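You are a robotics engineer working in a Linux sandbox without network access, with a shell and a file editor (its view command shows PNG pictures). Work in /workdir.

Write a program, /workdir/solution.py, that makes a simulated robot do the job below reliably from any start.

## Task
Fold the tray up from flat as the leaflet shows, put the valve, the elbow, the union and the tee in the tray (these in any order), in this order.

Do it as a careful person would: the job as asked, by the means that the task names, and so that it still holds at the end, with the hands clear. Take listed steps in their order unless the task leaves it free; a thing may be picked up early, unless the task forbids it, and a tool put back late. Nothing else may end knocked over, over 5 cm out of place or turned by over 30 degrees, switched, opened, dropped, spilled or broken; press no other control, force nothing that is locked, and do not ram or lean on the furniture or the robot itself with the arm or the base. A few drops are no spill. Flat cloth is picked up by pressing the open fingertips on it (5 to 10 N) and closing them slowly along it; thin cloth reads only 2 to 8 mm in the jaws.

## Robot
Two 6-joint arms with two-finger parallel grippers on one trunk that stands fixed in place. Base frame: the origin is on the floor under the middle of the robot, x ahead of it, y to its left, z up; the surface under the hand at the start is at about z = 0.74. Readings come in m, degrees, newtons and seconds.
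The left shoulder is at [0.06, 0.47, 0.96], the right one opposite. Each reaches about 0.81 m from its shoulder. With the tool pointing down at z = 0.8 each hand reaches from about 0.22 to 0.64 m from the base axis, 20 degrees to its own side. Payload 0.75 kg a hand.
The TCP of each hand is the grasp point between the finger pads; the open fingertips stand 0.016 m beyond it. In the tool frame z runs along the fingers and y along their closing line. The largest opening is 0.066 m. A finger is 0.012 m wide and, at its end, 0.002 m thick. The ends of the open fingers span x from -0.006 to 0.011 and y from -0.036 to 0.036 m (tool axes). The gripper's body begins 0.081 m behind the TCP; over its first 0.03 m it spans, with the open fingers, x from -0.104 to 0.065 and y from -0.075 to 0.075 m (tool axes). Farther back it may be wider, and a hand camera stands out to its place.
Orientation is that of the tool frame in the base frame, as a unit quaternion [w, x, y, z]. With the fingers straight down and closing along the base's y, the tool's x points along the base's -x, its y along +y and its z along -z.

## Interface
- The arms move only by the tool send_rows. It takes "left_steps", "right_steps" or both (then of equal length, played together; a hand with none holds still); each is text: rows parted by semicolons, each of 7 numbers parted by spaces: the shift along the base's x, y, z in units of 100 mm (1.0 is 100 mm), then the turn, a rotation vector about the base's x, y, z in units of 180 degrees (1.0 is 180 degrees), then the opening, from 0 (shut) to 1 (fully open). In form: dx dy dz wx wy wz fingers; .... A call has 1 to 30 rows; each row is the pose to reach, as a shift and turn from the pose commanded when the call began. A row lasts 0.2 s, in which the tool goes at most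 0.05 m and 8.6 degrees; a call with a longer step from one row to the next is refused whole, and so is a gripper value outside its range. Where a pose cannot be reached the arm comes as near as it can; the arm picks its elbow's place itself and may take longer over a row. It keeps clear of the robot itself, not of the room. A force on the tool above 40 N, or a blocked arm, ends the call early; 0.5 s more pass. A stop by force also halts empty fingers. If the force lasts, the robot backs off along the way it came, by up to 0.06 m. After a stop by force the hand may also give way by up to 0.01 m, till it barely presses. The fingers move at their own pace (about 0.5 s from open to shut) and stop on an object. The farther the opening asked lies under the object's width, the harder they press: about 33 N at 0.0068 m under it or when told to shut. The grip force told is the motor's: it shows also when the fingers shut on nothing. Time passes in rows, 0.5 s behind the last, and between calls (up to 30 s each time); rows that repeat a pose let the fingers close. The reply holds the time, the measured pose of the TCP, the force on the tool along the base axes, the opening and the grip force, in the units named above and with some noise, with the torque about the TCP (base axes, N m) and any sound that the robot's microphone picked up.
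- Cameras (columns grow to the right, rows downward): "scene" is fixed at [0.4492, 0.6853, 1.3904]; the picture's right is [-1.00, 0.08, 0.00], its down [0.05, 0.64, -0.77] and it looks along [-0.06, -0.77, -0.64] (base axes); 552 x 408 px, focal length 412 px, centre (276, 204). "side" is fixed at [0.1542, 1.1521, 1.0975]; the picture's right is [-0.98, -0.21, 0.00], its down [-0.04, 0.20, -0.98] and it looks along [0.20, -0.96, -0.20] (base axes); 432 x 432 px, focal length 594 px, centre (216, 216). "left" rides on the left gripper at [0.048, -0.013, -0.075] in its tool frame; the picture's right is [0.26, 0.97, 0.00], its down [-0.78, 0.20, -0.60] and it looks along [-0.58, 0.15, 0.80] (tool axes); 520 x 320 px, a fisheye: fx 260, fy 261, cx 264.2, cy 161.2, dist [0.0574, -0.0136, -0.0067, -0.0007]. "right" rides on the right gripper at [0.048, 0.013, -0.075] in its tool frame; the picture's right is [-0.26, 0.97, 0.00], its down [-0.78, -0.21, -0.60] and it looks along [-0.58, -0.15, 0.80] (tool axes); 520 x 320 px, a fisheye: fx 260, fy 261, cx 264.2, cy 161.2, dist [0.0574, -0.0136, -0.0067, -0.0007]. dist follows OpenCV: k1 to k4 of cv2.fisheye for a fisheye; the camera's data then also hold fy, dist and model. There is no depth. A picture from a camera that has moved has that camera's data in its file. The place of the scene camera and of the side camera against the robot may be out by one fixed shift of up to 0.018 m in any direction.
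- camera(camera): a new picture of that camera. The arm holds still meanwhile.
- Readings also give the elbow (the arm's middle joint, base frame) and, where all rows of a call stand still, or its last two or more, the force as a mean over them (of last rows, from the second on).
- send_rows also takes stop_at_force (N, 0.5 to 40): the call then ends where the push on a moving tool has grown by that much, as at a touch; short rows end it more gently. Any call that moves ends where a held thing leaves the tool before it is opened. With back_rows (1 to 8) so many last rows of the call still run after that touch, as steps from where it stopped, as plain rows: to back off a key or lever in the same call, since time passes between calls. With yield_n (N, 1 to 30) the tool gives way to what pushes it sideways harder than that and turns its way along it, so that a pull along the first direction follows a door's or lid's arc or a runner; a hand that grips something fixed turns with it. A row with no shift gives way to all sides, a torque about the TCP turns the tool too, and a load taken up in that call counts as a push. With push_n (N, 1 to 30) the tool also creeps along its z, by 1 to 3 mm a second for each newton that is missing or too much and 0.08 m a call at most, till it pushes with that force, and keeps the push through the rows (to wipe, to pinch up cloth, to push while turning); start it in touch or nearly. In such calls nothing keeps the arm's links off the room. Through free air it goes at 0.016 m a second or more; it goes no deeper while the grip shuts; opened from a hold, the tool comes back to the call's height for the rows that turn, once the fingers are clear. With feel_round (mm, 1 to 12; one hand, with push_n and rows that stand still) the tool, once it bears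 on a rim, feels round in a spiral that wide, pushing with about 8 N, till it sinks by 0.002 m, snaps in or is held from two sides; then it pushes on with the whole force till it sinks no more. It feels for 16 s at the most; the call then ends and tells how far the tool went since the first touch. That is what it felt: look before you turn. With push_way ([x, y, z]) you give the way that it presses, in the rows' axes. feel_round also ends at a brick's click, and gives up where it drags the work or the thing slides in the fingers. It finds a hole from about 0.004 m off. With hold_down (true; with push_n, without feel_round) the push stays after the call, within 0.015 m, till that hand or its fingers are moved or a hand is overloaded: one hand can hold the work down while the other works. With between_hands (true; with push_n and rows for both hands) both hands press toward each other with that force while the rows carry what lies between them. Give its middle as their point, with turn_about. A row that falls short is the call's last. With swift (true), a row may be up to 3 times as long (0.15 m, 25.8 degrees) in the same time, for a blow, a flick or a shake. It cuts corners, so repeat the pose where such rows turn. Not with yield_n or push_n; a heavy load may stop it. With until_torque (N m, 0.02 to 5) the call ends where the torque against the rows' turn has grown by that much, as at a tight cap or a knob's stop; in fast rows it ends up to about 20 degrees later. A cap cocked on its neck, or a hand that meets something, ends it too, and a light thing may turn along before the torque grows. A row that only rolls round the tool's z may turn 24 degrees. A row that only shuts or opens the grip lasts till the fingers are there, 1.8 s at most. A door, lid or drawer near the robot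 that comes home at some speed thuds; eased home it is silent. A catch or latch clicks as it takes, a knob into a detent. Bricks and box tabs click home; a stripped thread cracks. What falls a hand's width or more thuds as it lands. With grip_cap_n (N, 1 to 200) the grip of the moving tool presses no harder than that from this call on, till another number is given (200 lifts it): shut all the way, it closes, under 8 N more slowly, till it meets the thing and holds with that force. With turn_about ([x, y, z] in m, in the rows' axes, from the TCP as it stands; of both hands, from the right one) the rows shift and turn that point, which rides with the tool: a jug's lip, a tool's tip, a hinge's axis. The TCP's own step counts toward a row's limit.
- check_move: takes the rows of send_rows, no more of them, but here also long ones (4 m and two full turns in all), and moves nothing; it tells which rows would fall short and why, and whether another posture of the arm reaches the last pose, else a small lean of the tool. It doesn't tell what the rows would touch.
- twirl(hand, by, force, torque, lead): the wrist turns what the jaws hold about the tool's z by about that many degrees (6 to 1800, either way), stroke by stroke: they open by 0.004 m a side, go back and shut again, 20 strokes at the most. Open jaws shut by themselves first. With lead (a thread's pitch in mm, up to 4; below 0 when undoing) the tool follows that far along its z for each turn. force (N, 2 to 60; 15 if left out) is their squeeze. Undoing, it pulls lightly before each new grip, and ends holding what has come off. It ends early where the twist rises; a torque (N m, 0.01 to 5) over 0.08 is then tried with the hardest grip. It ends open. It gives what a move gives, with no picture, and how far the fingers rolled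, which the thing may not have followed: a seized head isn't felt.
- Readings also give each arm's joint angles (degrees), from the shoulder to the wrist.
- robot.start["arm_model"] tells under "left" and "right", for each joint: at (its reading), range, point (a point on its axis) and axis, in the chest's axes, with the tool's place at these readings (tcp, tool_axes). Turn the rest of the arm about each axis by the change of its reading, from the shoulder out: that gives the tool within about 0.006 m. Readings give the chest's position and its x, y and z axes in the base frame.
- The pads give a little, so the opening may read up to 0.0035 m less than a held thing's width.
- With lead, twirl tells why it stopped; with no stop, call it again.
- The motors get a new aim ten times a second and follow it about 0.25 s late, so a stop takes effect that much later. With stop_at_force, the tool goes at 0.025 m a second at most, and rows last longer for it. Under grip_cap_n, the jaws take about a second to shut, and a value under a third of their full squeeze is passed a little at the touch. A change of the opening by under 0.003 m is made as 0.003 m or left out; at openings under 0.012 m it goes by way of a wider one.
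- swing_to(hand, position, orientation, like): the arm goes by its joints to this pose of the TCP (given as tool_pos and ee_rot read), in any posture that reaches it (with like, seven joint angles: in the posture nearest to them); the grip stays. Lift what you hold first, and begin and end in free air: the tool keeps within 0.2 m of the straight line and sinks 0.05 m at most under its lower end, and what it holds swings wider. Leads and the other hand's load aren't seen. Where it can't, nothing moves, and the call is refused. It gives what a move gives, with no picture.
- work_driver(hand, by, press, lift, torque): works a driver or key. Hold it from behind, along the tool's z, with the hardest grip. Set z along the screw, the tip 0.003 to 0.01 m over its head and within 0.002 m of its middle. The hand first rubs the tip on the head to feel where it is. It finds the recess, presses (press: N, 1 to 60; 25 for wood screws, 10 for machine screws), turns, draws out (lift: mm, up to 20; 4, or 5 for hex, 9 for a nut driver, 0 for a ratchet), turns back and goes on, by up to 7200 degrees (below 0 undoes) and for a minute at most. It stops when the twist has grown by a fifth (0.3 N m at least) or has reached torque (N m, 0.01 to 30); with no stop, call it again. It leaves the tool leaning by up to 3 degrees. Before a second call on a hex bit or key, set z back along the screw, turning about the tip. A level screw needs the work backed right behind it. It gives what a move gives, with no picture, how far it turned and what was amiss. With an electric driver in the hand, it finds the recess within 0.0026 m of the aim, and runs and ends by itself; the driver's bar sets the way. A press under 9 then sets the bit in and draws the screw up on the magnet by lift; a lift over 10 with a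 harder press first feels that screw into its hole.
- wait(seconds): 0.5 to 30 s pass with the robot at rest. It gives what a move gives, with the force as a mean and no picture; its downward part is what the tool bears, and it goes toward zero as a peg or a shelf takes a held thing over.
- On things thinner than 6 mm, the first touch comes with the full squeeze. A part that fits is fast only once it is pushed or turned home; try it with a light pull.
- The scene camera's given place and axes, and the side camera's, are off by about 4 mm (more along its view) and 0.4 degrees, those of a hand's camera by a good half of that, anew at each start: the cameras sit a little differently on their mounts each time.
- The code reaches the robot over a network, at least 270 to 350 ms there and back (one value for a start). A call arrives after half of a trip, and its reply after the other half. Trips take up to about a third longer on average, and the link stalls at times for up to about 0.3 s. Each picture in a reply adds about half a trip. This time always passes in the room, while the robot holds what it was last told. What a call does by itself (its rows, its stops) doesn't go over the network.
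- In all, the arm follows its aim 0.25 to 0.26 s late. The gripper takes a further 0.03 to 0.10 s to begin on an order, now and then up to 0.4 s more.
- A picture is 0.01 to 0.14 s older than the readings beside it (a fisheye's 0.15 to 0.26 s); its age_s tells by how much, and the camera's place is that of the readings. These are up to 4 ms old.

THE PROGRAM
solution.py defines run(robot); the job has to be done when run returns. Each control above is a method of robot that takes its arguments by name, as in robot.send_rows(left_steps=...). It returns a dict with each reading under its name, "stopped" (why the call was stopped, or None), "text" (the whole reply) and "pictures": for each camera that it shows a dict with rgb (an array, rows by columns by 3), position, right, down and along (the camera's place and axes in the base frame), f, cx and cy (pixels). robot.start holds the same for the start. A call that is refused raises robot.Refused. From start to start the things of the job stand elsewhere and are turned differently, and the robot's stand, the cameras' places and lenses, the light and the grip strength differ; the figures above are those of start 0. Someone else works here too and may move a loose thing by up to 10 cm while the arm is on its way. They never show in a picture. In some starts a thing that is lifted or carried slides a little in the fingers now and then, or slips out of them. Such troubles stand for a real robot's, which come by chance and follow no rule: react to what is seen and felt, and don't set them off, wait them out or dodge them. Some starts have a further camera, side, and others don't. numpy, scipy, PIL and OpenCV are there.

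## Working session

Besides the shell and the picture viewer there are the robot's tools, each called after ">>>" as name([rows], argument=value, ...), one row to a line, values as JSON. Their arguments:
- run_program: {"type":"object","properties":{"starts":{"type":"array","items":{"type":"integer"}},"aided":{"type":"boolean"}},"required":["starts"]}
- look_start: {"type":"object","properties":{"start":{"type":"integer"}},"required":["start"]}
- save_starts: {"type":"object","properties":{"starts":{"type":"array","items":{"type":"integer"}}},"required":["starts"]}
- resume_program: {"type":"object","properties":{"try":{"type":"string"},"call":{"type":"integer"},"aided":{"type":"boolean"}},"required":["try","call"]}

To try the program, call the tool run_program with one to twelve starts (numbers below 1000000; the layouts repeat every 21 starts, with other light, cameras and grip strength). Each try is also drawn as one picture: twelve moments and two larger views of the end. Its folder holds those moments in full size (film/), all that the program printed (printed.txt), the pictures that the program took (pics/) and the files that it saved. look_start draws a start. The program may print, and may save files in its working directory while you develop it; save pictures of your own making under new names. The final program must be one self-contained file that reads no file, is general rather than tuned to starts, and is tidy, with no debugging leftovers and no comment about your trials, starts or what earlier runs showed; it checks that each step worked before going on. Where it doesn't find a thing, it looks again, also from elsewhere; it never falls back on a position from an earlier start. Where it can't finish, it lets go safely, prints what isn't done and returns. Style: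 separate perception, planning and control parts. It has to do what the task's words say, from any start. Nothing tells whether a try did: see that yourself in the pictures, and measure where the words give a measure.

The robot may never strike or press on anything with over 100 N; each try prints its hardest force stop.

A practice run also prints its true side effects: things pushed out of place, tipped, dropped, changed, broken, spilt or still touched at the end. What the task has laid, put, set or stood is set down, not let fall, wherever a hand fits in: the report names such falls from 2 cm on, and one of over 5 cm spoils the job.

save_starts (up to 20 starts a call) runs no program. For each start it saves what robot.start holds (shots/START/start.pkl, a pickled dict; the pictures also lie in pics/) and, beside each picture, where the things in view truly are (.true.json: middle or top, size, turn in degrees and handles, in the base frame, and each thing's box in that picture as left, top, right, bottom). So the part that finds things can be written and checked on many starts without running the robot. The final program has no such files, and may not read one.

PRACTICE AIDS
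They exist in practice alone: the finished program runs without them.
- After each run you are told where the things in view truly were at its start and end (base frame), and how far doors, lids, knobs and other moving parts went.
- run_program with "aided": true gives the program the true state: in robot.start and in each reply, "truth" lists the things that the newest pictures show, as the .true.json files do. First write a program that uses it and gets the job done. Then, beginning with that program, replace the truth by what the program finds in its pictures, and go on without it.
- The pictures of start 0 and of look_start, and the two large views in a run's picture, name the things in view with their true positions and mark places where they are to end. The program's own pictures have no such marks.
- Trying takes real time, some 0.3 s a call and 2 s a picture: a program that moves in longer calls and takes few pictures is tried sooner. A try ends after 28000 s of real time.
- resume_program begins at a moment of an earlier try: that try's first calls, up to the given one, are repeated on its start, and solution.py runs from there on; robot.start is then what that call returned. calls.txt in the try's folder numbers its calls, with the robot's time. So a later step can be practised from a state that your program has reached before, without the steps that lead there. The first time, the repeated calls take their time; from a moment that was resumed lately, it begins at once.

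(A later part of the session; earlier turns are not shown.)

```bash
cd /workdir; cat src/2_find.py src/3_plan.py
```

```text
# ======================================================================================
# Perception: the table and the fittings
# ======================================================================================

def table_grid(xs, ys, height=0.0):
    x, y = np.meshgrid(xs, ys, indexing="ij")
    return np.stack([x, y, 0 * x + TABLE + height], axis=-1)


def find_table_edge(views):
    """The x at which the bare table begins, going away from the robot."""
    xs, votes = np.arange(0.12, 0.38, 0.004), 0
    for view in views:
        pixels = view.project(table_grid(xs, np.arange(-0.55, 0.55, 0.01)))
        bare = view.sample(view.bare.astype(np.float32), pixels)
        steps = np.minimum(bare[5:-3], bare[8:]) - np.maximum(bare[:-8], bare[3:-5])
        votes = votes + np.nansum(np.clip(steps, 0, 1), axis=1)
    return xs[4 + votes.argmax()] if votes.max() > 15 else 0.2


def is_bare(views, spot, radius=0.045):
    """Whether some view shows nothing but the table round a spot."""
    around = np.linspace(-radius, radius, 13)
    points = table_grid(spot[0] + around, spot[1] + around)
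    return any(view.sample(view.bare, view.project(points), 0, order=0).mean() > 0.98 for view in views)


CELL, PATCH = 0.002, 40
LEAST_SCORE, FAIR_SCORE, SURE_SCORE = 0.1, 0.25, 0.42


def plan_view(view, image, xs, ys, height, fill=0.0):
    """An image as it would look from straight above, if all that it shows were at one height."""
    return view.sample(image.astype(np.float32), view.project(table_grid(xs, ys, height)), fill)


def plan_patch(view, image, fitting, size=PATCH, fill=0.0):
    offsets = CELL * np.arange(-size, size + 1)
    xs, ys = fitting.place[:2, None] + offsets
    return plan_view(view, image, xs, ys, FITTINGS[fitting.kind].grip_height, fill)


def disc(radius):
    return cv2.getStructuringElement(cv2.MORPH_ELLIPSE, (2 * round(radius / CELL) + 1,) * 2)


def border(shape, inner, outer):
    return cv2.dilate(shape, disc(outer)) - cv2.dilate(shape, disc(inner))


def plan_shape(view, fitting):
    """The silhouette that the fitting would have in its patch of the plan view."""
    kind, angles = FITTINGS[fitting.kind], np.arange(0, 360, 30)[:, None]
    mask = np.zeros((3 * (2 * PATCH + 1),) * 2, np.uint8)
    for first, second, radius in kind.parts:
        ends = np.array([fitting.point(*np.array(end) / 1000) for end in (first, second)])
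        across = np.linalg.svd(ends[1:] - ends[:1])[2][1:] * radius / 1000
        rays = (ends[:, None] + cos(angles) * across[0] + sin(angles) * across[1]).reshape(-1, 3) - view.place
        points = view.place + rays * (TABLE + kind.grip_height - view.place[2]) / rays[:, 2:]
        cells = 3 * ((points - fitting.place)[:, 1::-1] / CELL + PATCH) + 1
        cv2.fillConvexPoly(mask, cv2.convexHull(np.int32(cells * 8)), 1, shift=3)
    return cv2.erode(mask, np.ones((3, 3)))[1::3, 1::3].copy()


def match_shape(view, guess, reach, yaws):
    """The place and turn near a guess at which a fitting's shape covers its metal's colour best."""
    metal = view.metal[FITTINGS[guess.kind].metal]
    own, other = (plan_patch(view, mask, guess, PATCH + reach) for mask in (metal, view.lit & ~metal))
    own = cv2.morphologyEx(own, cv2.MORPH_CLOSE, disc(0.004))
    picture, matches = np.dstack([own - other * (1 - own), own]), []
    for yaw in guess.yaw + yaws:
        shape = plan_shape(view, guess._replace(yaw=yaw))
        template = np.dstack([shape, -1.5 * border(shape, 0.002, 0.012)]) / shape.sum()
        scores = cv2.matchTemplate(picture, np.float32(template), cv2.TM_CCORR)
        best = np.unravel_index(scores.argmax(), scores.shape)
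        matches.append(Fitting(guess.kind, guess.place + CELL * (np.r_[best, reach] - reach), yaw, scores[best]))
    return max(matches, key=lambda fitting: fitting.score)


def summits(scores, least, xs, ys):
    """The spots on the table at which a map of scores peaks, each with its score."""
    tops = (scores > least) & (scores == cv2.dilate(scores, disc(0.03)))
    cells = np.int32(cv2.connectedComponentsWithStats(np.uint8(tops))[3][1:])
    return [(np.array([xs[row], ys[column], TABLE]), scores[row, column]) for column, row in cells]


def by_colour(view, kind, xs, ys):
    """Patches of a fitting's colour that have its shape."""
    own = plan_view(view, view.metal[FITTINGS[kind].metal], xs, ys, FITTINGS[kind].grip_height)
    patches = cv2.GaussianBlur(own, (0, 0), 0.01 / CELL) - cv2.GaussianBlur(own, (0, 0), 0.03 / CELL)
    for spot, _ in summits(patches, 0.2, xs, ys):
        rough = match_shape(view, Fitting(kind, spot, 0, 0), 10, np.arange(0, 1 if kind == "union" else 360, 12))
        if rough.score > 1.5 * LEAST_SCORE:
            yield match_shape(view, rough, 3, np.arange(-12, 13, 3))


def around(image, radius):
    """For each cell, the values at twelve points on a circle about it."""
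    return np.array([np.roll(image, np.int32(np.round(heading(angle)[:2] * radius / CELL)), axis=(0, 1))
                     for angle in range(0, 360, 30)])


def by_bore(view, xs, ys):
    """The standing union shows a dark bore in a ring of plain steel."""
    light = cv2.GaussianBlur(np.log(plan_view(view, view.light, xs, ys, UNION_HEIGHT, 4)), (0, 0), 0.7)
    grey = plan_view(view, view.cardness < 0.7, xs, ys, UNION_HEIGHT)
    ring = np.sort(np.maximum(around(light, 0.011), around(light, 0.014)), axis=0)[1]
    bore = np.sort(around(light, 0.004), axis=0)[-3]
    contrast = cv2.GaussianBlur(ring - bore, (0, 0), 1.0) * (around(grey, 0.013).mean(axis=0) > 0.7)
    for spot, score in summits(contrast, 0.15, xs, ys):
        union = Fitting("union", spot, 0, min(1.0, 0.35 + score))
        shape, level = plan_shape(view, union), np.log(plan_patch(view, view.light, union, fill=4))
        distinct = np.abs(level - np.median(level[border(shape, 0.006, 0.02) > 0]))[shape > 0] > 0.1
        if distinct.mean() > 0.55 and plan_patch(view, view.metal["brass"] | view.metal["copper"], union)[shape > 0].mean() < 0.1:
            yield union


def sightings(view, tray):
    """All in one view that looks like a fitting and stands on the table or the card, scored by how well it is seen."""
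    xs, ys = np.arange(0.17, 0.74, CELL), np.arange(-0.68, 0.68, CELL)
    found = list(by_bore(view, xs, ys))
    for kind in FITTINGS:
        found += [fitting._replace(score=fitting.score * (0.6 if kind == "union" else 1)) for fitting in by_colour(view, kind, xs, ys)]
    near_tray = cv2.dilate(silhouette_mask(view, tray.rim()), np.ones((15, 15))) > 0
    ground = view.bare | near_tray & view.lit & (view.cardness > 0.45)
    for fitting in found:
        share = plan_patch(view, ground, fitting, fill=0.5)[border(plan_shape(view, fitting), 0.008, 0.024) > 0].mean()
        sight = view.place - fitting.place
        pixel = norm(sight) ** 2 / sight[2] / view.focal[0]
        score = fitting.score * np.clip((share - 0.4) / 0.35, 0, 1) - 60 * pixel
        if score > LEAST_SCORE:
            yield fitting._replace(score=score)


def identify(found, known):
    """Add to the known fittings the best sighting of each of the others."""
    known = dict(known)
    for fitting in sorted(found, key=lambda fitting: -fitting.score):
        if fitting.kind not in known and all(norm(fitting.place - other.place) > 0.04 for other in known.values()):
            known[fitting.kind] = fitting
    return known


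def may_be(sighting, fitting):
    """Whether a sighting may be of this fitting, even if it was moved or mistaken for its like."""
    return (sighting.score > FAIR_SCORE and norm(sighting.place - fitting.place) < 0.14
            and FITTINGS[sighting.kind].metal == FITTINGS[fitting.kind].metal)

# ======================================================================================
# Planning: hand poses
# ======================================================================================

TIP, JAW = 0.016, 0.033
NO_FORCE = np.zeros(3)

# A pose of the tool, its opening, and the force that it is to exert there.
Way = namedtuple("Way", "place rot grip force", defaults=(NO_FORCE,))


def upright(camera_side):
    """Fingers straight down, with the hand's camera on the given side."""
    return np.column_stack([camera_side, np.cross(-Z, camera_side), -Z])


def leaning(rot, *leans):
    """The orientation after tipping the hand toward each (level direction, angle) in turn."""
    for direction, angle in leans:
        rot = turn(np.cross(Z, direction) * np.radians(angle)) @ rot
    return rot


def crosswise(tray, end, lean, roll=0):
    """Jaws closing across the tray; the hand leans toward that end, and by roll toward +v."""
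    return leaning(upright(end * tray.u), (end * tray.u, lean), (tray.v, roll))


def lengthwise(tray, end, lean):
    """Jaws closing along the tray; the hand leans toward that end."""
    return leaning(upright(-tray.v), (end * tray.u, lean))


def fingertip_at(point, rot, finger=None, force=NO_FORCE, grip=1.0):
    """The shut fingertips at a point, or the tip of the open finger that lies toward `finger`."""
    grip = 0.0 if finger is None else grip
    across = grip and grip * JAW * np.sign(rot[:, 1] @ finger)
    rise = 0.006 * abs(rot[2, 0]) + 0.002 * abs(rot[2, 1])
    return Way(point + rise * Z - rot @ [0, across, TIP], rot, grip, force)


def shifted(way, shift, force=NO_FORCE):
    return way._replace(place=way.place + shift, force=force)


def raised(way, height):
    return shifted(way, height * Z)


def over_to(now, way, height=0.11):
    """A path that leads up, over and down."""
    level = max(TABLE + TIP + height, min(now.place[2], way.place[2]))
    return [raised(now, max(0, level - now.place[2])), raised(way, max(0, level - way.place[2])), way]


def lookout(tray, end, height=0.17):
    """A pose from which the hand's camera sees the tray along its length."""
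    return fingertip_at(tray.point(end * 0.20, 0, height), crosswise(tray, end, 0))._replace(grip=1.0)


def survey_pose(end, x, y, grip):
    """A high pose from which the hand's camera sees the table from one side."""
    return Way(np.array([x, end * y, TABLE + 0.27]), upright(end * Y), grip)


SURVEY = [(0.40, 0.25, 1.0), (0.42, 0.38, 0.0), (0.42, 0.53, 0.0), (0.30, 0.42, 0.0), (0.50, 0.36, 0.0)]


def toward_shoulder(arm, point):
    return unit((arm.chain.points[0] - point) * [1, 1, 0])


# ======================================================================================
# Planning: folding
# ======================================================================================

# One hand holds the tray down while the other goes to `ready`, through its strokes, and leaves.
Fold = namedtuple("Fold", "holder hold worker ready strokes leave")
# It dwells at the end of a stroke for so many seconds, and if firm, presses on till it has got there.
Stroke = namedtuple("Stroke", "path step dwell firm", defaults=(0.012, 0, False))


def arc(outward, angle):
    """The radial and the onward direction of a panel that has risen from `outward`."""
    return outward * cos(angle) + Z * sin(angle), Z * cos(angle) - outward * sin(angle)


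def work_place(table_edge):
    """Where both hands can fold the blank, with its near edge clearly on or clearly off the table."""
    return Tray(np.clip(table_edge + (0.15 if table_edge < 0.28 else 0.11), 0.405, 0.435), 0, 15)


def within_reach(arms, plan, *which):
    """The first variant of a fold that the arms can do, or None; `ease` spares their reach."""
    for ease in (0, 0.5, 1):
        fold = plan(*which, ease)
        ways = [way for stroke in fold.strokes for way in stroke.path[::2] + stroke.path[-1:]]
        if arms[fold.holder].reaches(fold.hold) and arms[fold.worker].reaches(*ways):
            return fold
    return None


def slide_places(start, goal):
    shares = np.linspace(0, 1, 7)[:, None]
    first, last = (np.r_[tray.middle[:2], tray.yaw] for tray in (start, goal))
    return [Tray(*place) for place in first + shares * (last - first)]


def slide_path(arm, start, goal):
    """Fingertips pressed on one half of the tray, as it is slid from start to goal."""
    end, flat = SIDE[arm.name], max(start.angle.values()) < 30
    options = product((0.125, 0.08, 0.19, 0.04), (0, -0.05), (20, 30, 38)) if flat else product([0.045], (0, -0.03), (22, 27))
    for u, v, lean in options:
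        points = [tray.point(end * u, v, CARD) for tray in slide_places(start, goal)]
        back, drag = toward_shoulder(arm, points[3]), 4 * unit(points[-1] - points[0])
        rot = leaning(upright(back), (back, lean)) if flat else lengthwise(start, end, lean)
        path = [fingertip_at(point, rot, force=drag * (number > 0) - 7 * Z) for number, point in enumerate(points)]
        if arm.reaches(raised(path[0], 0.11), path[0], path[-1]):
            return path
    raise Trouble(f"the {arm.name} hand cannot reach the tray")


def end_hold(tray, end, ease):
    """Fingertips on the floor, out of the way of the work on one end."""
    return fingertip_at(tray.point(-end * 0.042, 0, CARD), lengthwise(tray, -end, 22 + 4 * ease), force=-21 * Z)


def edge_lift(hinge, outward, radius, angles, rots, squeezes, torque):
    """A fingertip meets a card edge on the table and carries it round a hinge by friction."""
    path = []
    for angle, rot, squeeze in zip(angles, rots, squeezes):
        radial, onward = arc(outward, angle)
        bend = torque / radius * min(1.0, angle / 20)
        path.append(fingertip_at(hinge + radius * radial, rot, outward, bend * onward - squeeze * radial))
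    beside = shifted(path[0], 0.008 * outward, -4 * Z)
    return [raised(beside, 0), beside, path[0]._replace(force=path[0].force - 7 * Z)], path


def crease_wall(tray, side, ease):
    """Hold one long wall flat and lift the blank by its other edge, so that the crease gives."""
    outward, other, u = -side * tray.v, tray.angle["wall", -side], 0.06 * ease
    hold = fingertip_at(tray.point(u + side * 0.005, side * 0.09, CARD), crosswise(tray, side, 35, side * 10), force=-22 * Z)
    angles = np.arange(0, 51, 5)
    lean, roll, unroll = (0, 17, 0.25) if side > 0 else (25, 12, 0.4)
    rots = [crosswise(tray, -side, lean, -side * (roll - unroll * angle)) for angle in angles]
    squeezes = np.full(len(angles), 8.0 if other > WALL_STARTED else 10.5)
    meet, lift = edge_lift(tray.point(u - side * 0.005, side * WALL_HINGE, 0), outward,
                           2 * WALL_HINGE + WALL * cos(other), angles, rots, squeezes, 0.4)
    lower = [lift[-3], lift[-6]._replace(force=lift[-6].force / 2), shifted(lift[-6], 0.025 * outward)]
    return Fold(HAND[side], hold, HAND[-side], raised(meet[0], 0.015),
                [Stroke(meet, 0.008), Stroke(lift, 0.008, 4)], lower)


def raise_wall(tray, side, most, ease):
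    """Go under a long wall's edge and press the wall far over, so that it springs back upright."""
    outward, first = side * tray.v, min(tray.angle["wall", side], 60)
    rot = crosswise(tray, side, 28, side * 12)
    hinge = tray.point(side * (0.04 + 0.02 * ease), side * WALL_HINGE, CARD / 2)
    under = min(0.016, WALL * sin(first) - 0.002)
    path = []
    for angle in np.linspace(first, 72, 6):
        radial, onward = arc(outward, angle)
        force = 5 * min(1, (angle - first) / 20) * onward - 7 * min(1, (75 - angle) / 40) * radial
        tip = hinge + WALL * radial - CARD * onward - under * arc(outward, 74)[0] - 0.003 * Z
        path.append(fingertip_at(tip, rot, outward, force))
    press = []
    for angle, force in zip((84, 98, 112, 126, 143, most), (5, 5, 5, 5, 6, 10)):
        radial, onward = arc(outward, angle)
        press.append(fingertip_at(hinge + 0.044 * radial - CARD * onward, rot, outward, force * onward))
    beside = fingertip_at(hinge + (WALL + 0.01) * outward, rot, outward)
    leave = [raised(way, 0) for way in press[3::-1]] + [fingertip_at(hinge + 0.035 * outward + 0.05 * Z, rot, outward)]
    hold = fingertip_at(tray.point(-side * 0.025, -side * 0.012, CARD),
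                        leaning(lengthwise(tray, -side, 33), (-side * tray.v, 15)), force=-21 * Z)
    return Fold(HAND[-side], hold, HAND[side], raised(beside, 0.015),
                [Stroke([beside] + path, 0.008), Stroke(press, 0.012, 28, True)], leave)


def shut_reach(rot, direction, depth):
    """How far the shut fingers stand out along a direction, from their tip up to `depth` above it."""
    reach = 0
    for (x, flare), y in product(((0.006, 0.43), (-0.006, -0.34)), (1, -1)):
        corner, edge = rot @ [x, 0.002 * y, 0], rot @ [flare, 0.4 * y, -1]
        reach = max(reach, corner @ direction, (corner + edge * (depth - corner[2]) / edge[2]) @ direction)
    return reach


def fold_ear(tray, end, side, ease):
    """Push an ear far round its hinge, while the other hand's flank keeps its wall from tipping in."""
    wall = min(tray.angle["wall", side], 81)
    prop = leaning(lengthwise(tray, -end, 25), (-tray.v, 12 * ease))
    v = WALL_HINGE + WALL * cos(wall) - CARD / 2 - shut_reach(prop, side * tray.v, WALL * sin(wall))
    hold = fingertip_at(tray.point(-end * 0.02, side * v, CARD), prop, force=-16 * Z)
    rot, depth, path = leaning(lengthwise(tray, end, 20), (-tray.v, 20 * ease)), 0.02, []
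    for angle in np.linspace(-80, 134, 14):
        along, inward = arc(side * tray.v, wall + np.interp(angle, (90, 134), (0, 6)))
        hinge = tray.point(end * EAR_HINGE, side * WALL_HINGE, CARD / 2) + 0.053 * along - depth * Z
        radial = end * tray.u * cos(angle) + inward * sin(angle)
        onward = inward * cos(angle) - end * tray.u * sin(angle)
        radius = np.interp(angle, (-80, -15, 30), (0.03, 0.036, 0.044))
        push = 0 * onward if angle < -20 else 2 * onward if angle < 90 else -2 * end * tray.u
        path.append(fingertip_at(hinge + radius * radial - (shut_reach(rot, onward, depth) + CARD / 2) * onward, rot, force=push))
    back = [raised(way, 0) for way in path[-2:-6:-1]]
    return Fold(HAND[-end], hold, HAND[end], path[0], [Stroke(path, 0.015, 10)], back + [raised(back[-1], 0.05)])


def crease_flap(tray, end, ease):
    """Bend up the free end of a flap, so that it keeps clear of the table."""
    angles = np.r_[0, 2, 5, 10:66:5]
    rots = [lengthwise(tray, end, 22 + 0.1 * angle) for angle in angles]
    meet, lift = edge_lift(tray.point(end * 0.171, 0, 0), end * tray.u, 0.059, angles, rots, 14 - angles / 10, 0.05)
    return Fold(HAND[-end], end_hold(tray, end, ease), HAND[end], raised(meet[0], 0.015),
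                [Stroke(meet, 0.008), Stroke(lift, 0.004, 3)], [raised(lift[-1], 0.03)])


def raise_flap(tray, end, ease):
    """Stand the inner wall up, pinch it and draw the outer wall up by it."""
    outward, rot, hinge = end * tray.u, lengthwise(tray, end, 28), tray.point(end * 0.171, 0, 0.002)
    first = min(50, np.degrees(np.arcsin(min(1, tray.flap_height(end) / 0.059))))
    under = min(0.016, 0.059 * sin(first) - 0.002)
    stand = [fingertip_at(hinge + 0.069 * outward, rot, outward)]
    for angle in np.linspace(first, 66, 6):
        radial = arc(outward, angle)[0]
        stand.append(fingertip_at(hinge + 0.059 * radial - under * arc(outward, 66)[0] - 0.002 * Z, rot, outward, -6 * radial))
    pull = []
    for outer, inner in zip(np.linspace(10, 88, 9), np.linspace(62, 102, 9)):
        radial, onward = arc(outward, outer)
        pinch = tray.point(end * END_HINGE, 0, CARD / 2) + 0.061 * radial + 0.036 * arc(outward, inner)[0]
        pull.append(fingertip_at(pinch, lengthwise(tray, end, max(90 - inner, 0)), force=(outer - 10) / 30 * onward))
    loose = raised(pull[4], 0)._replace(grip=1.0)
    return Fold(HAND[-end], end_hold(tray, end, ease), HAND[end], raised(stand[0], 0.015),
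                [Stroke(stand, 0.008), Stroke(pull[:1] * 4, 0.008), Stroke(pull, 0.01, 5)],
                [raised(pull[4], 0), loose, loose, raised(loose, 0.05)])


# The inner fingertip (u, z), the outer fingertip (u, z), both in mm, and the force along u and z.
OVER_STRAIGHT_FLAP = [
    ((205, 80), (267, 57), (0, 0)),
    ((130, 90), (192, 67), (-1, 0)),
    ((100, 98), (162, 75), (-2, 0)),
    ((80, 90), (142, 67), (-2, -2)),
    ((66, 70), (128, 47), (-1, -3)),
    ((66, 56), (123, 40), (0, -4)),
    ((69, 42), (118, 34), (0, -4)),
]
OVER_CURLED_FLAP = [
    ((140, 80), (190, 38), (0, 0)),
    ((105, 80), (155, 38), (-1, 0)),
    ((90, 85), (140, 43), (-2, 0)),
    ((78, 88), (128, 46), (-3, 0)),
    ((66, 76), (114, 46), (-3, 0)),
    ((66, 56), (114, 38), (-2, -4)),
    ((69, 42), (116, 34), (0, -4)),
]


def end_wall_pinch(tray, end, u, z, gap, down=0, out=0):
    """Fingertips astride the doubled end wall; u, z and their gap are in mm."""
    return Way(tray.point(end * u / 1000, 0, z / 1000 + TIP), lengthwise(tray, end, 0), gap / 66,
               out * end * tray.u - down * Z)


def pinch_home(tray, end):
    """Pinch low, so that the tabs pass over the floor, and push them down into their slots."""
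    pinch = partial(end_wall_pinch, tray, end)
    strokes = [
        Stroke([pinch(100, 28, 32, 3, 2), pinch(97, 16, 40, 5, 2), pinch(97, 9, 40, 5, 2)], 0.005),
        Stroke([pinch(100, 9, 26), pinch(104, 9, 12)] + [pinch(105, 9, 0)] * 3, 0.005, 3),
        Stroke([pinch(105, 9, 7)] * 4 + [pinch(105, 8, 7, 8)], 0.005, 3),
        Stroke([pinch(105, 8, 0)] * 3 + [pinch(105, 7, 0, 16)], 0.005, 6),
    ]
    return strokes, [pinch(105, 10, 7)] + [pinch(103, 10, 40)] * 3 + [pinch(103, 85, 40)]


def roll_flap(tray, end, ease):
    """One finger rolls the inner wall over and down; the top creases are left to set; then it is latched."""
    path, outward, pinch = [], end * tray.u, partial(end_wall_pinch, tray, end)
    curled = tray.angle["top", end] + tray.angle["inner", end] > 70
    for inner, outer, (along, up) in OVER_CURLED_FLAP if curled else OVER_STRAIGHT_FLAP:
        across, drop = outer[0] - inner[0], inner[1] - outer[1]
        rot = lengthwise(tray, end, np.degrees(np.arctan2(drop, across)))
        path.append(fingertip_at(tray.point(end * inner[0] / 1000, 0, inner[1] / 1000), rot, -outward,
                                 along * outward + up * Z, min(1.0, np.hypot(across, drop) / 66)))
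    squeeze = [pinch(100, 36, 26, 3), pinch(102, 36, 17, 3), pinch(102, 35, 17, 6)]
    strokes, leave = pinch_home(tray, end)
    strokes = [Stroke(path[:2], 0.03), Stroke(path[2:5]), Stroke(path[5:], 0.006), Stroke(squeeze, 0.005, 12),
               Stroke([pinch(101, 34, 26, 0, 2)], 0.005)] + strokes
    return Fold(HAND[-end], end_hold(tray, end, ease), HAND[end], raised(path[0], 0.06), strokes, leave)


def pinch_flap(tray, end, ease):
    """Pinch a doubled end wall again that stands, but has not latched."""
    return Fold(HAND[-end], end_hold(tray, end, ease), HAND[end], end_wall_pinch(tray, end, 98, 75, 44),
                *pinch_home(tray, end))


def press_flap(tray, end, ease):
    """Press on the top of a doubled end wall, over each of its tabs."""
    tops = [fingertip_at(tray.point(end * 0.105, v, 0.061), crosswise(tray, end, 10 * ease)) for v in (0, 0.03, -0.03)]
    strokes = [Stroke([raised(top, 0.012), top, top._replace(force=-22 * Z)], 0.008, 4) for top in tops]
    for stroke, before in zip(strokes[1:], tops):
        stroke.path[:0] = [before, raised(before, 0.012)]
    return Fold(HAND[-end], end_hold(tray, end, ease), HAND[end], raised(tops[0], 0.02), strokes, [])


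# ======================================================================================
# Planning: moving the fittings
# ======================================================================================

CARRY = 0.095
Grasp = namedtuple("Grasp", "hand pick put")


def in_the_way(place, blank, goal, margin=0.0):
    """Whether the sliding blank or the folding hands would meet a fitting at this place."""
    def distance(tray):
        across = np.abs(tray.local(place)[:2])
        return min(norm(np.maximum(across - corner, 0)) for corner in ((0.233, 0.072), (0.17, 0.125))) - margin
    return distance(goal) < 0.10 or min(map(distance, slide_places(blank, goal))) < 0.065


def picks(arm, fitting, leans):
    """The reachable ways to take a fitting, the most comfortable first, each with its camera side."""
    kind = FITTINGS[fitting.kind]
    back = toward_shoulder(arm, fitting.place)
    easy = unit(back - X)
    options = [(fitting.yaw + angle + half, offset) for angle, offset in kind.grips for half in (0, 180)]
    options = [option for option in options if heading(option[0]) @ easy > -0.3]
    for lean, (yaw, offset) in product(leans, sorted(options, key=lambda option: -heading(option[0]) @ easy)):
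        rot = leaning(upright(heading(yaw)), (heading(yaw) if lean <= 12 else back, lean))
        middle = fitting.point(*offset, kind.grip_height)
        pick = Way(middle - 0.008 * rot[:, 2], rot, 1.0)
        if arm.reaches(pick, hover(pick)):
            yield pick, yaw


def hover(pick):
    return shifted(pick, -0.065 * pick.rot[:, 2])


def carried(fitting, pick, place, angle):
    """The hand's pose once the fitting has been turned by an angle and set down at a place."""
    rot = turn(np.radians(angle) * Z)
    return Way(place + rot @ (pick.place - fitting.place), rot @ pick.rot, 0.0)


def by_nearness(arms, point):
    return sorted(arms, key=lambda arm: norm(arm.chain.points[0] - point))


def set_down_as(fitting, grasp):
    """Where the fitting stands after a grasp has been carried out."""
    rot = grasp.put.rot @ grasp.pick.rot.T
    return fitting._replace(place=grasp.put.place + rot @ (fitting.place - grasp.pick.place),
                            yaw=fitting.yaw + np.degrees(turn_vector(rot)[2]))


def is_close(first, second):
    return norm(first.place - second.place) < 0.012 and norm(turn_vector(first.rot @ second.rot.T)) < 0.25


def into_tray(arms, fitting, tray, others):
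    """A grasp that puts the fitting into a free corner of the tray, or None."""
    def room(place):
        return min([0.055] + [norm(place - other.place) for other in others])

    for arm in by_nearness(arms, fitting.place):
        places = [tray.point(end * SIDE[arm.name] * 0.042, side * FITTINGS[fitting.kind].slot, CARD)
                  for end in (1, -1) for side in (1, -1)]
        for place in [place for place in places if room(place) == max(map(room, places))]:
            for pick, yaw in picks(arm, fitting, (0, 12)):
                put = carried(fitting, pick, place, tray.yaw + 180 - yaw)
                if arm.reaches(put, raised(put, CARRY)):
                    return Grasp(arm.name, pick, put)
    return None


def aside(arms, fitting, spots):
    """A grasp that puts the fitting down on one of the best free spots."""
    for arm in by_nearness(arms, fitting.place):
        own = [spot for spot in spots if spot[1] * SIDE[arm.name] > 0]
        for pick, _ in picks(arm, fitting, (0, 12, 24, 34)):
            for spot in own[:3] + own[3:60:6]:
                put = carried(fitting, pick, spot, 0)
                if arm.reaches(put, raised(put, CARRY)):
                    return Grasp(arm.name, pick, put)
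    raise Trouble(f"the {fitting.kind} is out of reach")


def side_spots(fitting, others, tray, table_edge):
    """Places beside the work where a fitting would be in the way of nothing, the best first."""
    def room(spot):
        return min([0.115] + [norm(other.place - spot) for other in others])

    def cost(spot):
        tight = in_the_way(spot, tray, goal, 0.025) + (spot[0] > 0.49) + (abs(spot[1]) > 0.53)
        return norm(spot - fitting.place) + 0.25 * tight - 12 * room(spot)

    goal = work_place(table_edge)
    spots = table_grid(np.arange(max(table_edge + 0.06, 0.29), 0.54, 0.02), np.r_[-0.55:-0.3:0.02, 0.31:0.56:0.02]).reshape(-1, 3)
    return sorted((spot for spot in spots if room(spot) > 0.08 and not in_the_way(spot, tray, goal, 0.008)), key=cost)
```

```bash
cd /workdir; cat src/4_control.py
```

```text
# ======================================================================================
# Control
# ======================================================================================

class Arm:
    """Turns true tool poses and forces into commands, allowing for sag, friction and give."""

    FRICTION = np.radians([0.23, 0.72, 0.53, 0.23, 0.18, 0.33])
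    SAG = np.radians([0, 2.3, 1.8, 4.0, 2.0, 0])
    GIVE = np.radians([0.78, 0.26, 0.32, 0.68, 0.40, 1.6])

    def __init__(self, name, start):
        self.name = name
        self.chain = Chain(start["arm_model"][name], np.array(start["chest position"]))
        self.offsets, self.bias, self.trend = np.zeros(6), np.zeros(6), np.zeros(6)
        self.drop = 0.002
        self.take_reading(start)
        self.restart()

    def take_reading(self, reply):
        w, x, y, z = reply[self.name + "_ee_rot"]
        rough = np.radians(reply[self.name + "_joint angles"])[Chain.JOINTS]
        self.read = self.chain.inverse(np.array(reply[self.name + "_tool_pos"]),
                                       Rotation.from_quat([x, y, z, w]).as_matrix(), rough, margin=-0.1)[0]
        self.opening, self.force = reply[self.name + "_opening"], np.array(reply[self.name + "_wrist_force"])

    def pose(self):
        place, rot = self.chain.forward(self.read + self.offsets)[:2]
        return place - self.drop * Z, rot

    def is_holding(self):
        return self.opening > 0.012

    def touched(self):
        """Learn from fingertips that rest on a known surface how far below their reading they are."""
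        self.drop = np.clip(self.drop + 0.8 * (self.pose()[0] - self.goal.place)[2], -0.008, 0.012)

    def restart(self):
        """Go on from where the arm stands, as if it hung free there."""
        self.q = self.pushed = self.read + self.offsets
        self.goal = Way(*self.pose(), self.goal.grip if hasattr(self, "goal") else 1.0)
        self.trend = np.zeros(6)
        self.sent = self.hanging()

    def sag(self, q):
        place, _, jacobian, joints = self.chain.forward(q)
        loads = np.array([joints[4]] * 3 + [place] * 3)
        return self.SAG * (np.cross(Z, loads - joints) * jacobian[3:].T).sum(1)

    def pose_to_ask(self, q):
        q = q - self.offsets - self.bias - self.sag(self.q)
        return self.chain.forward(np.clip(q, self.chain.limits[:, 0] + 0.01, self.chain.limits[:, 1] - 0.01))[:2]

    def hanging(self):
        """The pose to ask for so that the tool stays where it is and exerts no force."""
        return self.pose_to_ask(self.read + self.offsets)

    def reaches(self, *ways):
        return all(self.chain.inverse(way.place, way.rot, self.chain.zero, margin=0.08)[1] < 1e-3 for way in ways)

    def command(self, way):
        """The pose to ask for so that the tool comes to the way's pose and exerts its force."""
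        self.q, miss = self.chain.inverse(way.place + self.drop * Z, way.rot, self.q)
        if miss > 0.012:
            raise Trouble(f"the {self.name} hand cannot reach {np.round(way.place, 2)}")
        pushed = self.q + self.GIVE * (self.chain.forward(self.q)[2][:3].T @ way.force)
        self.trend = np.clip(self.trend + (pushed - self.pushed) / 0.002, -1, 1)
        self.pushed = pushed
        return self.pose_to_ask(pushed + self.FRICTION * self.trend)

    def miss(self):
        """How far the fingertips are from their goal."""
        place, rot = self.pose()
        return max(norm(place - self.goal.place + (rot - self.goal.rot) @ [0, y, TIP]) for y in (-JAW, JAW))

    def correct(self):
        """Learn from the miss of a free-hanging arm, so that the next command makes up for it."""
        error = self.read + self.offsets - self.q
        error = np.where(np.abs(error) > 0.002, error, 0)
        self.bias = np.clip(self.bias + 0.7 * error, -0.02, 0.02)
        self.trend = np.where(error != 0, -np.sign(error), self.trend)


def blend(first, second, share):
    rot = turn(share * turn_vector(second.rot @ first.rot.T)) @ first.rot
    place, grip, force = (a + share * (b - a) for a, b in (
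        (first.place, second.place), (first.grip, second.grip), (first.force, second.force)))
    return Way(place, rot, grip, force)


class Hands:
    """Moves one arm or both along paths of ways, and takes pictures."""

    def __init__(self, robot):
        self.robot = robot
        self.arm = {name: Arm(name, robot.start) for name in SIDE}
        self.clicks = 0

    def call(self, control, **arguments):
        try:
            reply = control(**arguments)
        except self.robot.Refused as refusal:
            raise Trouble(f"a call was refused ({refusal})") from refusal
        self.clicks += reply["text"].count("click")
        for arm in self.arm.values():
            if arm.name + "_tool_pos" in reply:
                arm.take_reading(reply)
        return reply

    def wait(self, seconds):
        self.call(self.robot.wait, seconds=seconds)

    def picture(self, camera):
        return View(camera, self.call(self.robot.camera, camera=camera)["pictures"][camera], self.arm.get(camera))

    def anchor(self, hand):
        """Give the arm an absolute command to stay, so that relative ones count from a known pose."""
        arm = self.arm[hand]
        arm.sent = arm.hanging()
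        x, y, z, w = Rotation.from_matrix(arm.sent[1]).as_quat()
        try:
            self.call(self.robot.swing_to, hand=hand, position=arm.sent[0].tolist(), orientation=[w, x, y, z])
        except Trouble:
            arm.sent = arm.chain.forward(arm.read)[:2]

    def move(self, paths, step=0.03):
        """Follow a path for each named hand, both in step, by at most `step` a row."""
        rows = {hand: [] for hand in paths}
        for index in range(max(map(len, paths.values()))):
            legs = {hand: (self.arm[hand].goal, path[min(index, len(path) - 1)]) for hand, path in paths.items()}
            count = max(max((norm(b.place - a.place) + 0.002 * norm(b.force - a.force)) / step,
                            norm(turn_vector(b.rot @ a.rot.T)) / min(0.115, 6 * step), 1) for a, b in legs.values())
            count = int(np.ceil(count))
            for hand, (first, second) in legs.items():
                arm = self.arm[hand]
                ways = [blend(first, second, k / count) for k in range(1, count + 1)]
                rows[hand] += [arm.command(way) + (way.grip,) for way in ways]
                arm.goal = second
        self.send(rows)

    def send(self, rows):
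        """Send rows of absolute poses. Only a grip that goes slack is no reason to give up."""
        while any(rows.values()):
            rows, steps, done = self.within_row_limits(rows), {}, 30
            for hand, poses in rows.items():
                place, rot = self.arm[hand].sent
                steps[hand + "_steps"] = ";".join(
                    " ".join(f"{value:.5f}" for value in np.r_[10 * (p - place), turn_vector(r @ rot.T) / np.pi, grip])
                    for p, r, grip in poses[:30])
                self.arm[hand].sent = poses[:30][-1][:2]
            reply = self.call(self.robot.send_rows, **steps)
            slack = re.search(r"row (\d+).*held thing left", reply["stopped"] or "")
            if slack:
                done, count = max(1, int(slack.group(1)) - 1), max(map(len, rows.values())) + 1
                for hand, arm in self.arm.items():
                    poses = rows.get(hand, [arm.sent + (arm.goal.grip,)])
                    rows[hand] = poses + poses[-1:] * (count - len(poses))
                    self.anchor(hand)
            elif reply["stopped"] or "out of reach" in reply["text"]:
                raise Trouble(f"a move ended early ({reply['stopped'] or 'out of reach'})")
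            rows = {hand: poses[done:] for hand, poses in rows.items()}

    def within_row_limits(self, rows):
        """The same rows, with more put in wherever one would be too long."""
        out = {hand: [] for hand in rows}
        last = {hand: Way(*self.arm[hand].sent, 0) for hand in rows}
        for poses in zip(*rows.values()):
            ways = {hand: Way(*pose) for hand, pose in zip(rows, poses)}
            count = 1 + int(max(max(norm(way.place - last[hand].place) / 0.048,
                                    norm(turn_vector(way.rot @ last[hand].rot.T)) / 0.145)
                                for hand, way in ways.items()))
            for hand, way in ways.items():
                out[hand] += [blend(last[hand], way, k / count)[:2] + (way.grip,) for k in range(1, count + 1)]
            last = ways
        return out

    def reach(self, paths, within=0.003):
        """Follow paths through free air, and correct the hands at their ends."""
        self.move(paths)
        for _ in range(3):
            off = [hand for hand in paths if self.arm[hand].miss() > within]
            if not off:
                break
            for hand in off:
                self.arm[hand].correct()
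            self.move({hand: [self.arm[hand].goal] for hand in off})

    def routes(self, ways):
        return {hand: over_to(self.arm[hand].goal, way) for hand, way in ways.items()}

    def start_afresh(self):
        """Forget the paths under way, and take the arms as they stand."""
        for hand, arm in self.arm.items():
            arm.restart()
            self.anchor(hand)

    def press(self, ways):
        """Set fingertips down on the card, which also tells how high they truly are."""
        self.move({hand: [raised(way, 0), way] for hand, way in ways.items()}, 0.008)
        for hand in ways:
            self.arm[hand].touched()

    def grip(self, hand, opening):
        """Move the fingers alone, to an opening in metres."""
        arm = self.arm[hand]
        self.move({hand: [arm.goal._replace(grip=min(1.0, opening / (2 * JAW)))] * 5})

    def lower(self, hand, way):
        """Lower a held thing by short steps till it stands, for it may have slid down in the fingers."""
        arm = self.arm[hand]
        for height in np.arange(0.03, -0.011, -0.005):
            if not arm.is_holding():
                return
            level, force = arm.pose()[0][2], arm.force[2]
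            self.move({hand: [raised(way, height)]}, 0.012)
            if level - arm.pose()[0][2] < 0.0025 and arm.force[2] > force + 2:
                break
        self.move({hand: [raised(way, arm.pose()[0][2] - way.place[2] - 0.001)]})

    def bear_on(self, hand, seconds):
        """Keep a hand that presses on something yielding at its goal, by pressing more or less."""
        arm = self.arm[hand]
        for share in (0.05, 0.1, 0.15, 0.25, 0.45):
            way = unit(arm.goal.force)
            force = norm(arm.goal.force) + 600 * (arm.goal.place - arm.pose()[0]) @ way
            self.move({hand: [arm.goal._replace(force=np.clip(force, 2, 20) * way)]})
            self.wait(share * seconds)
```

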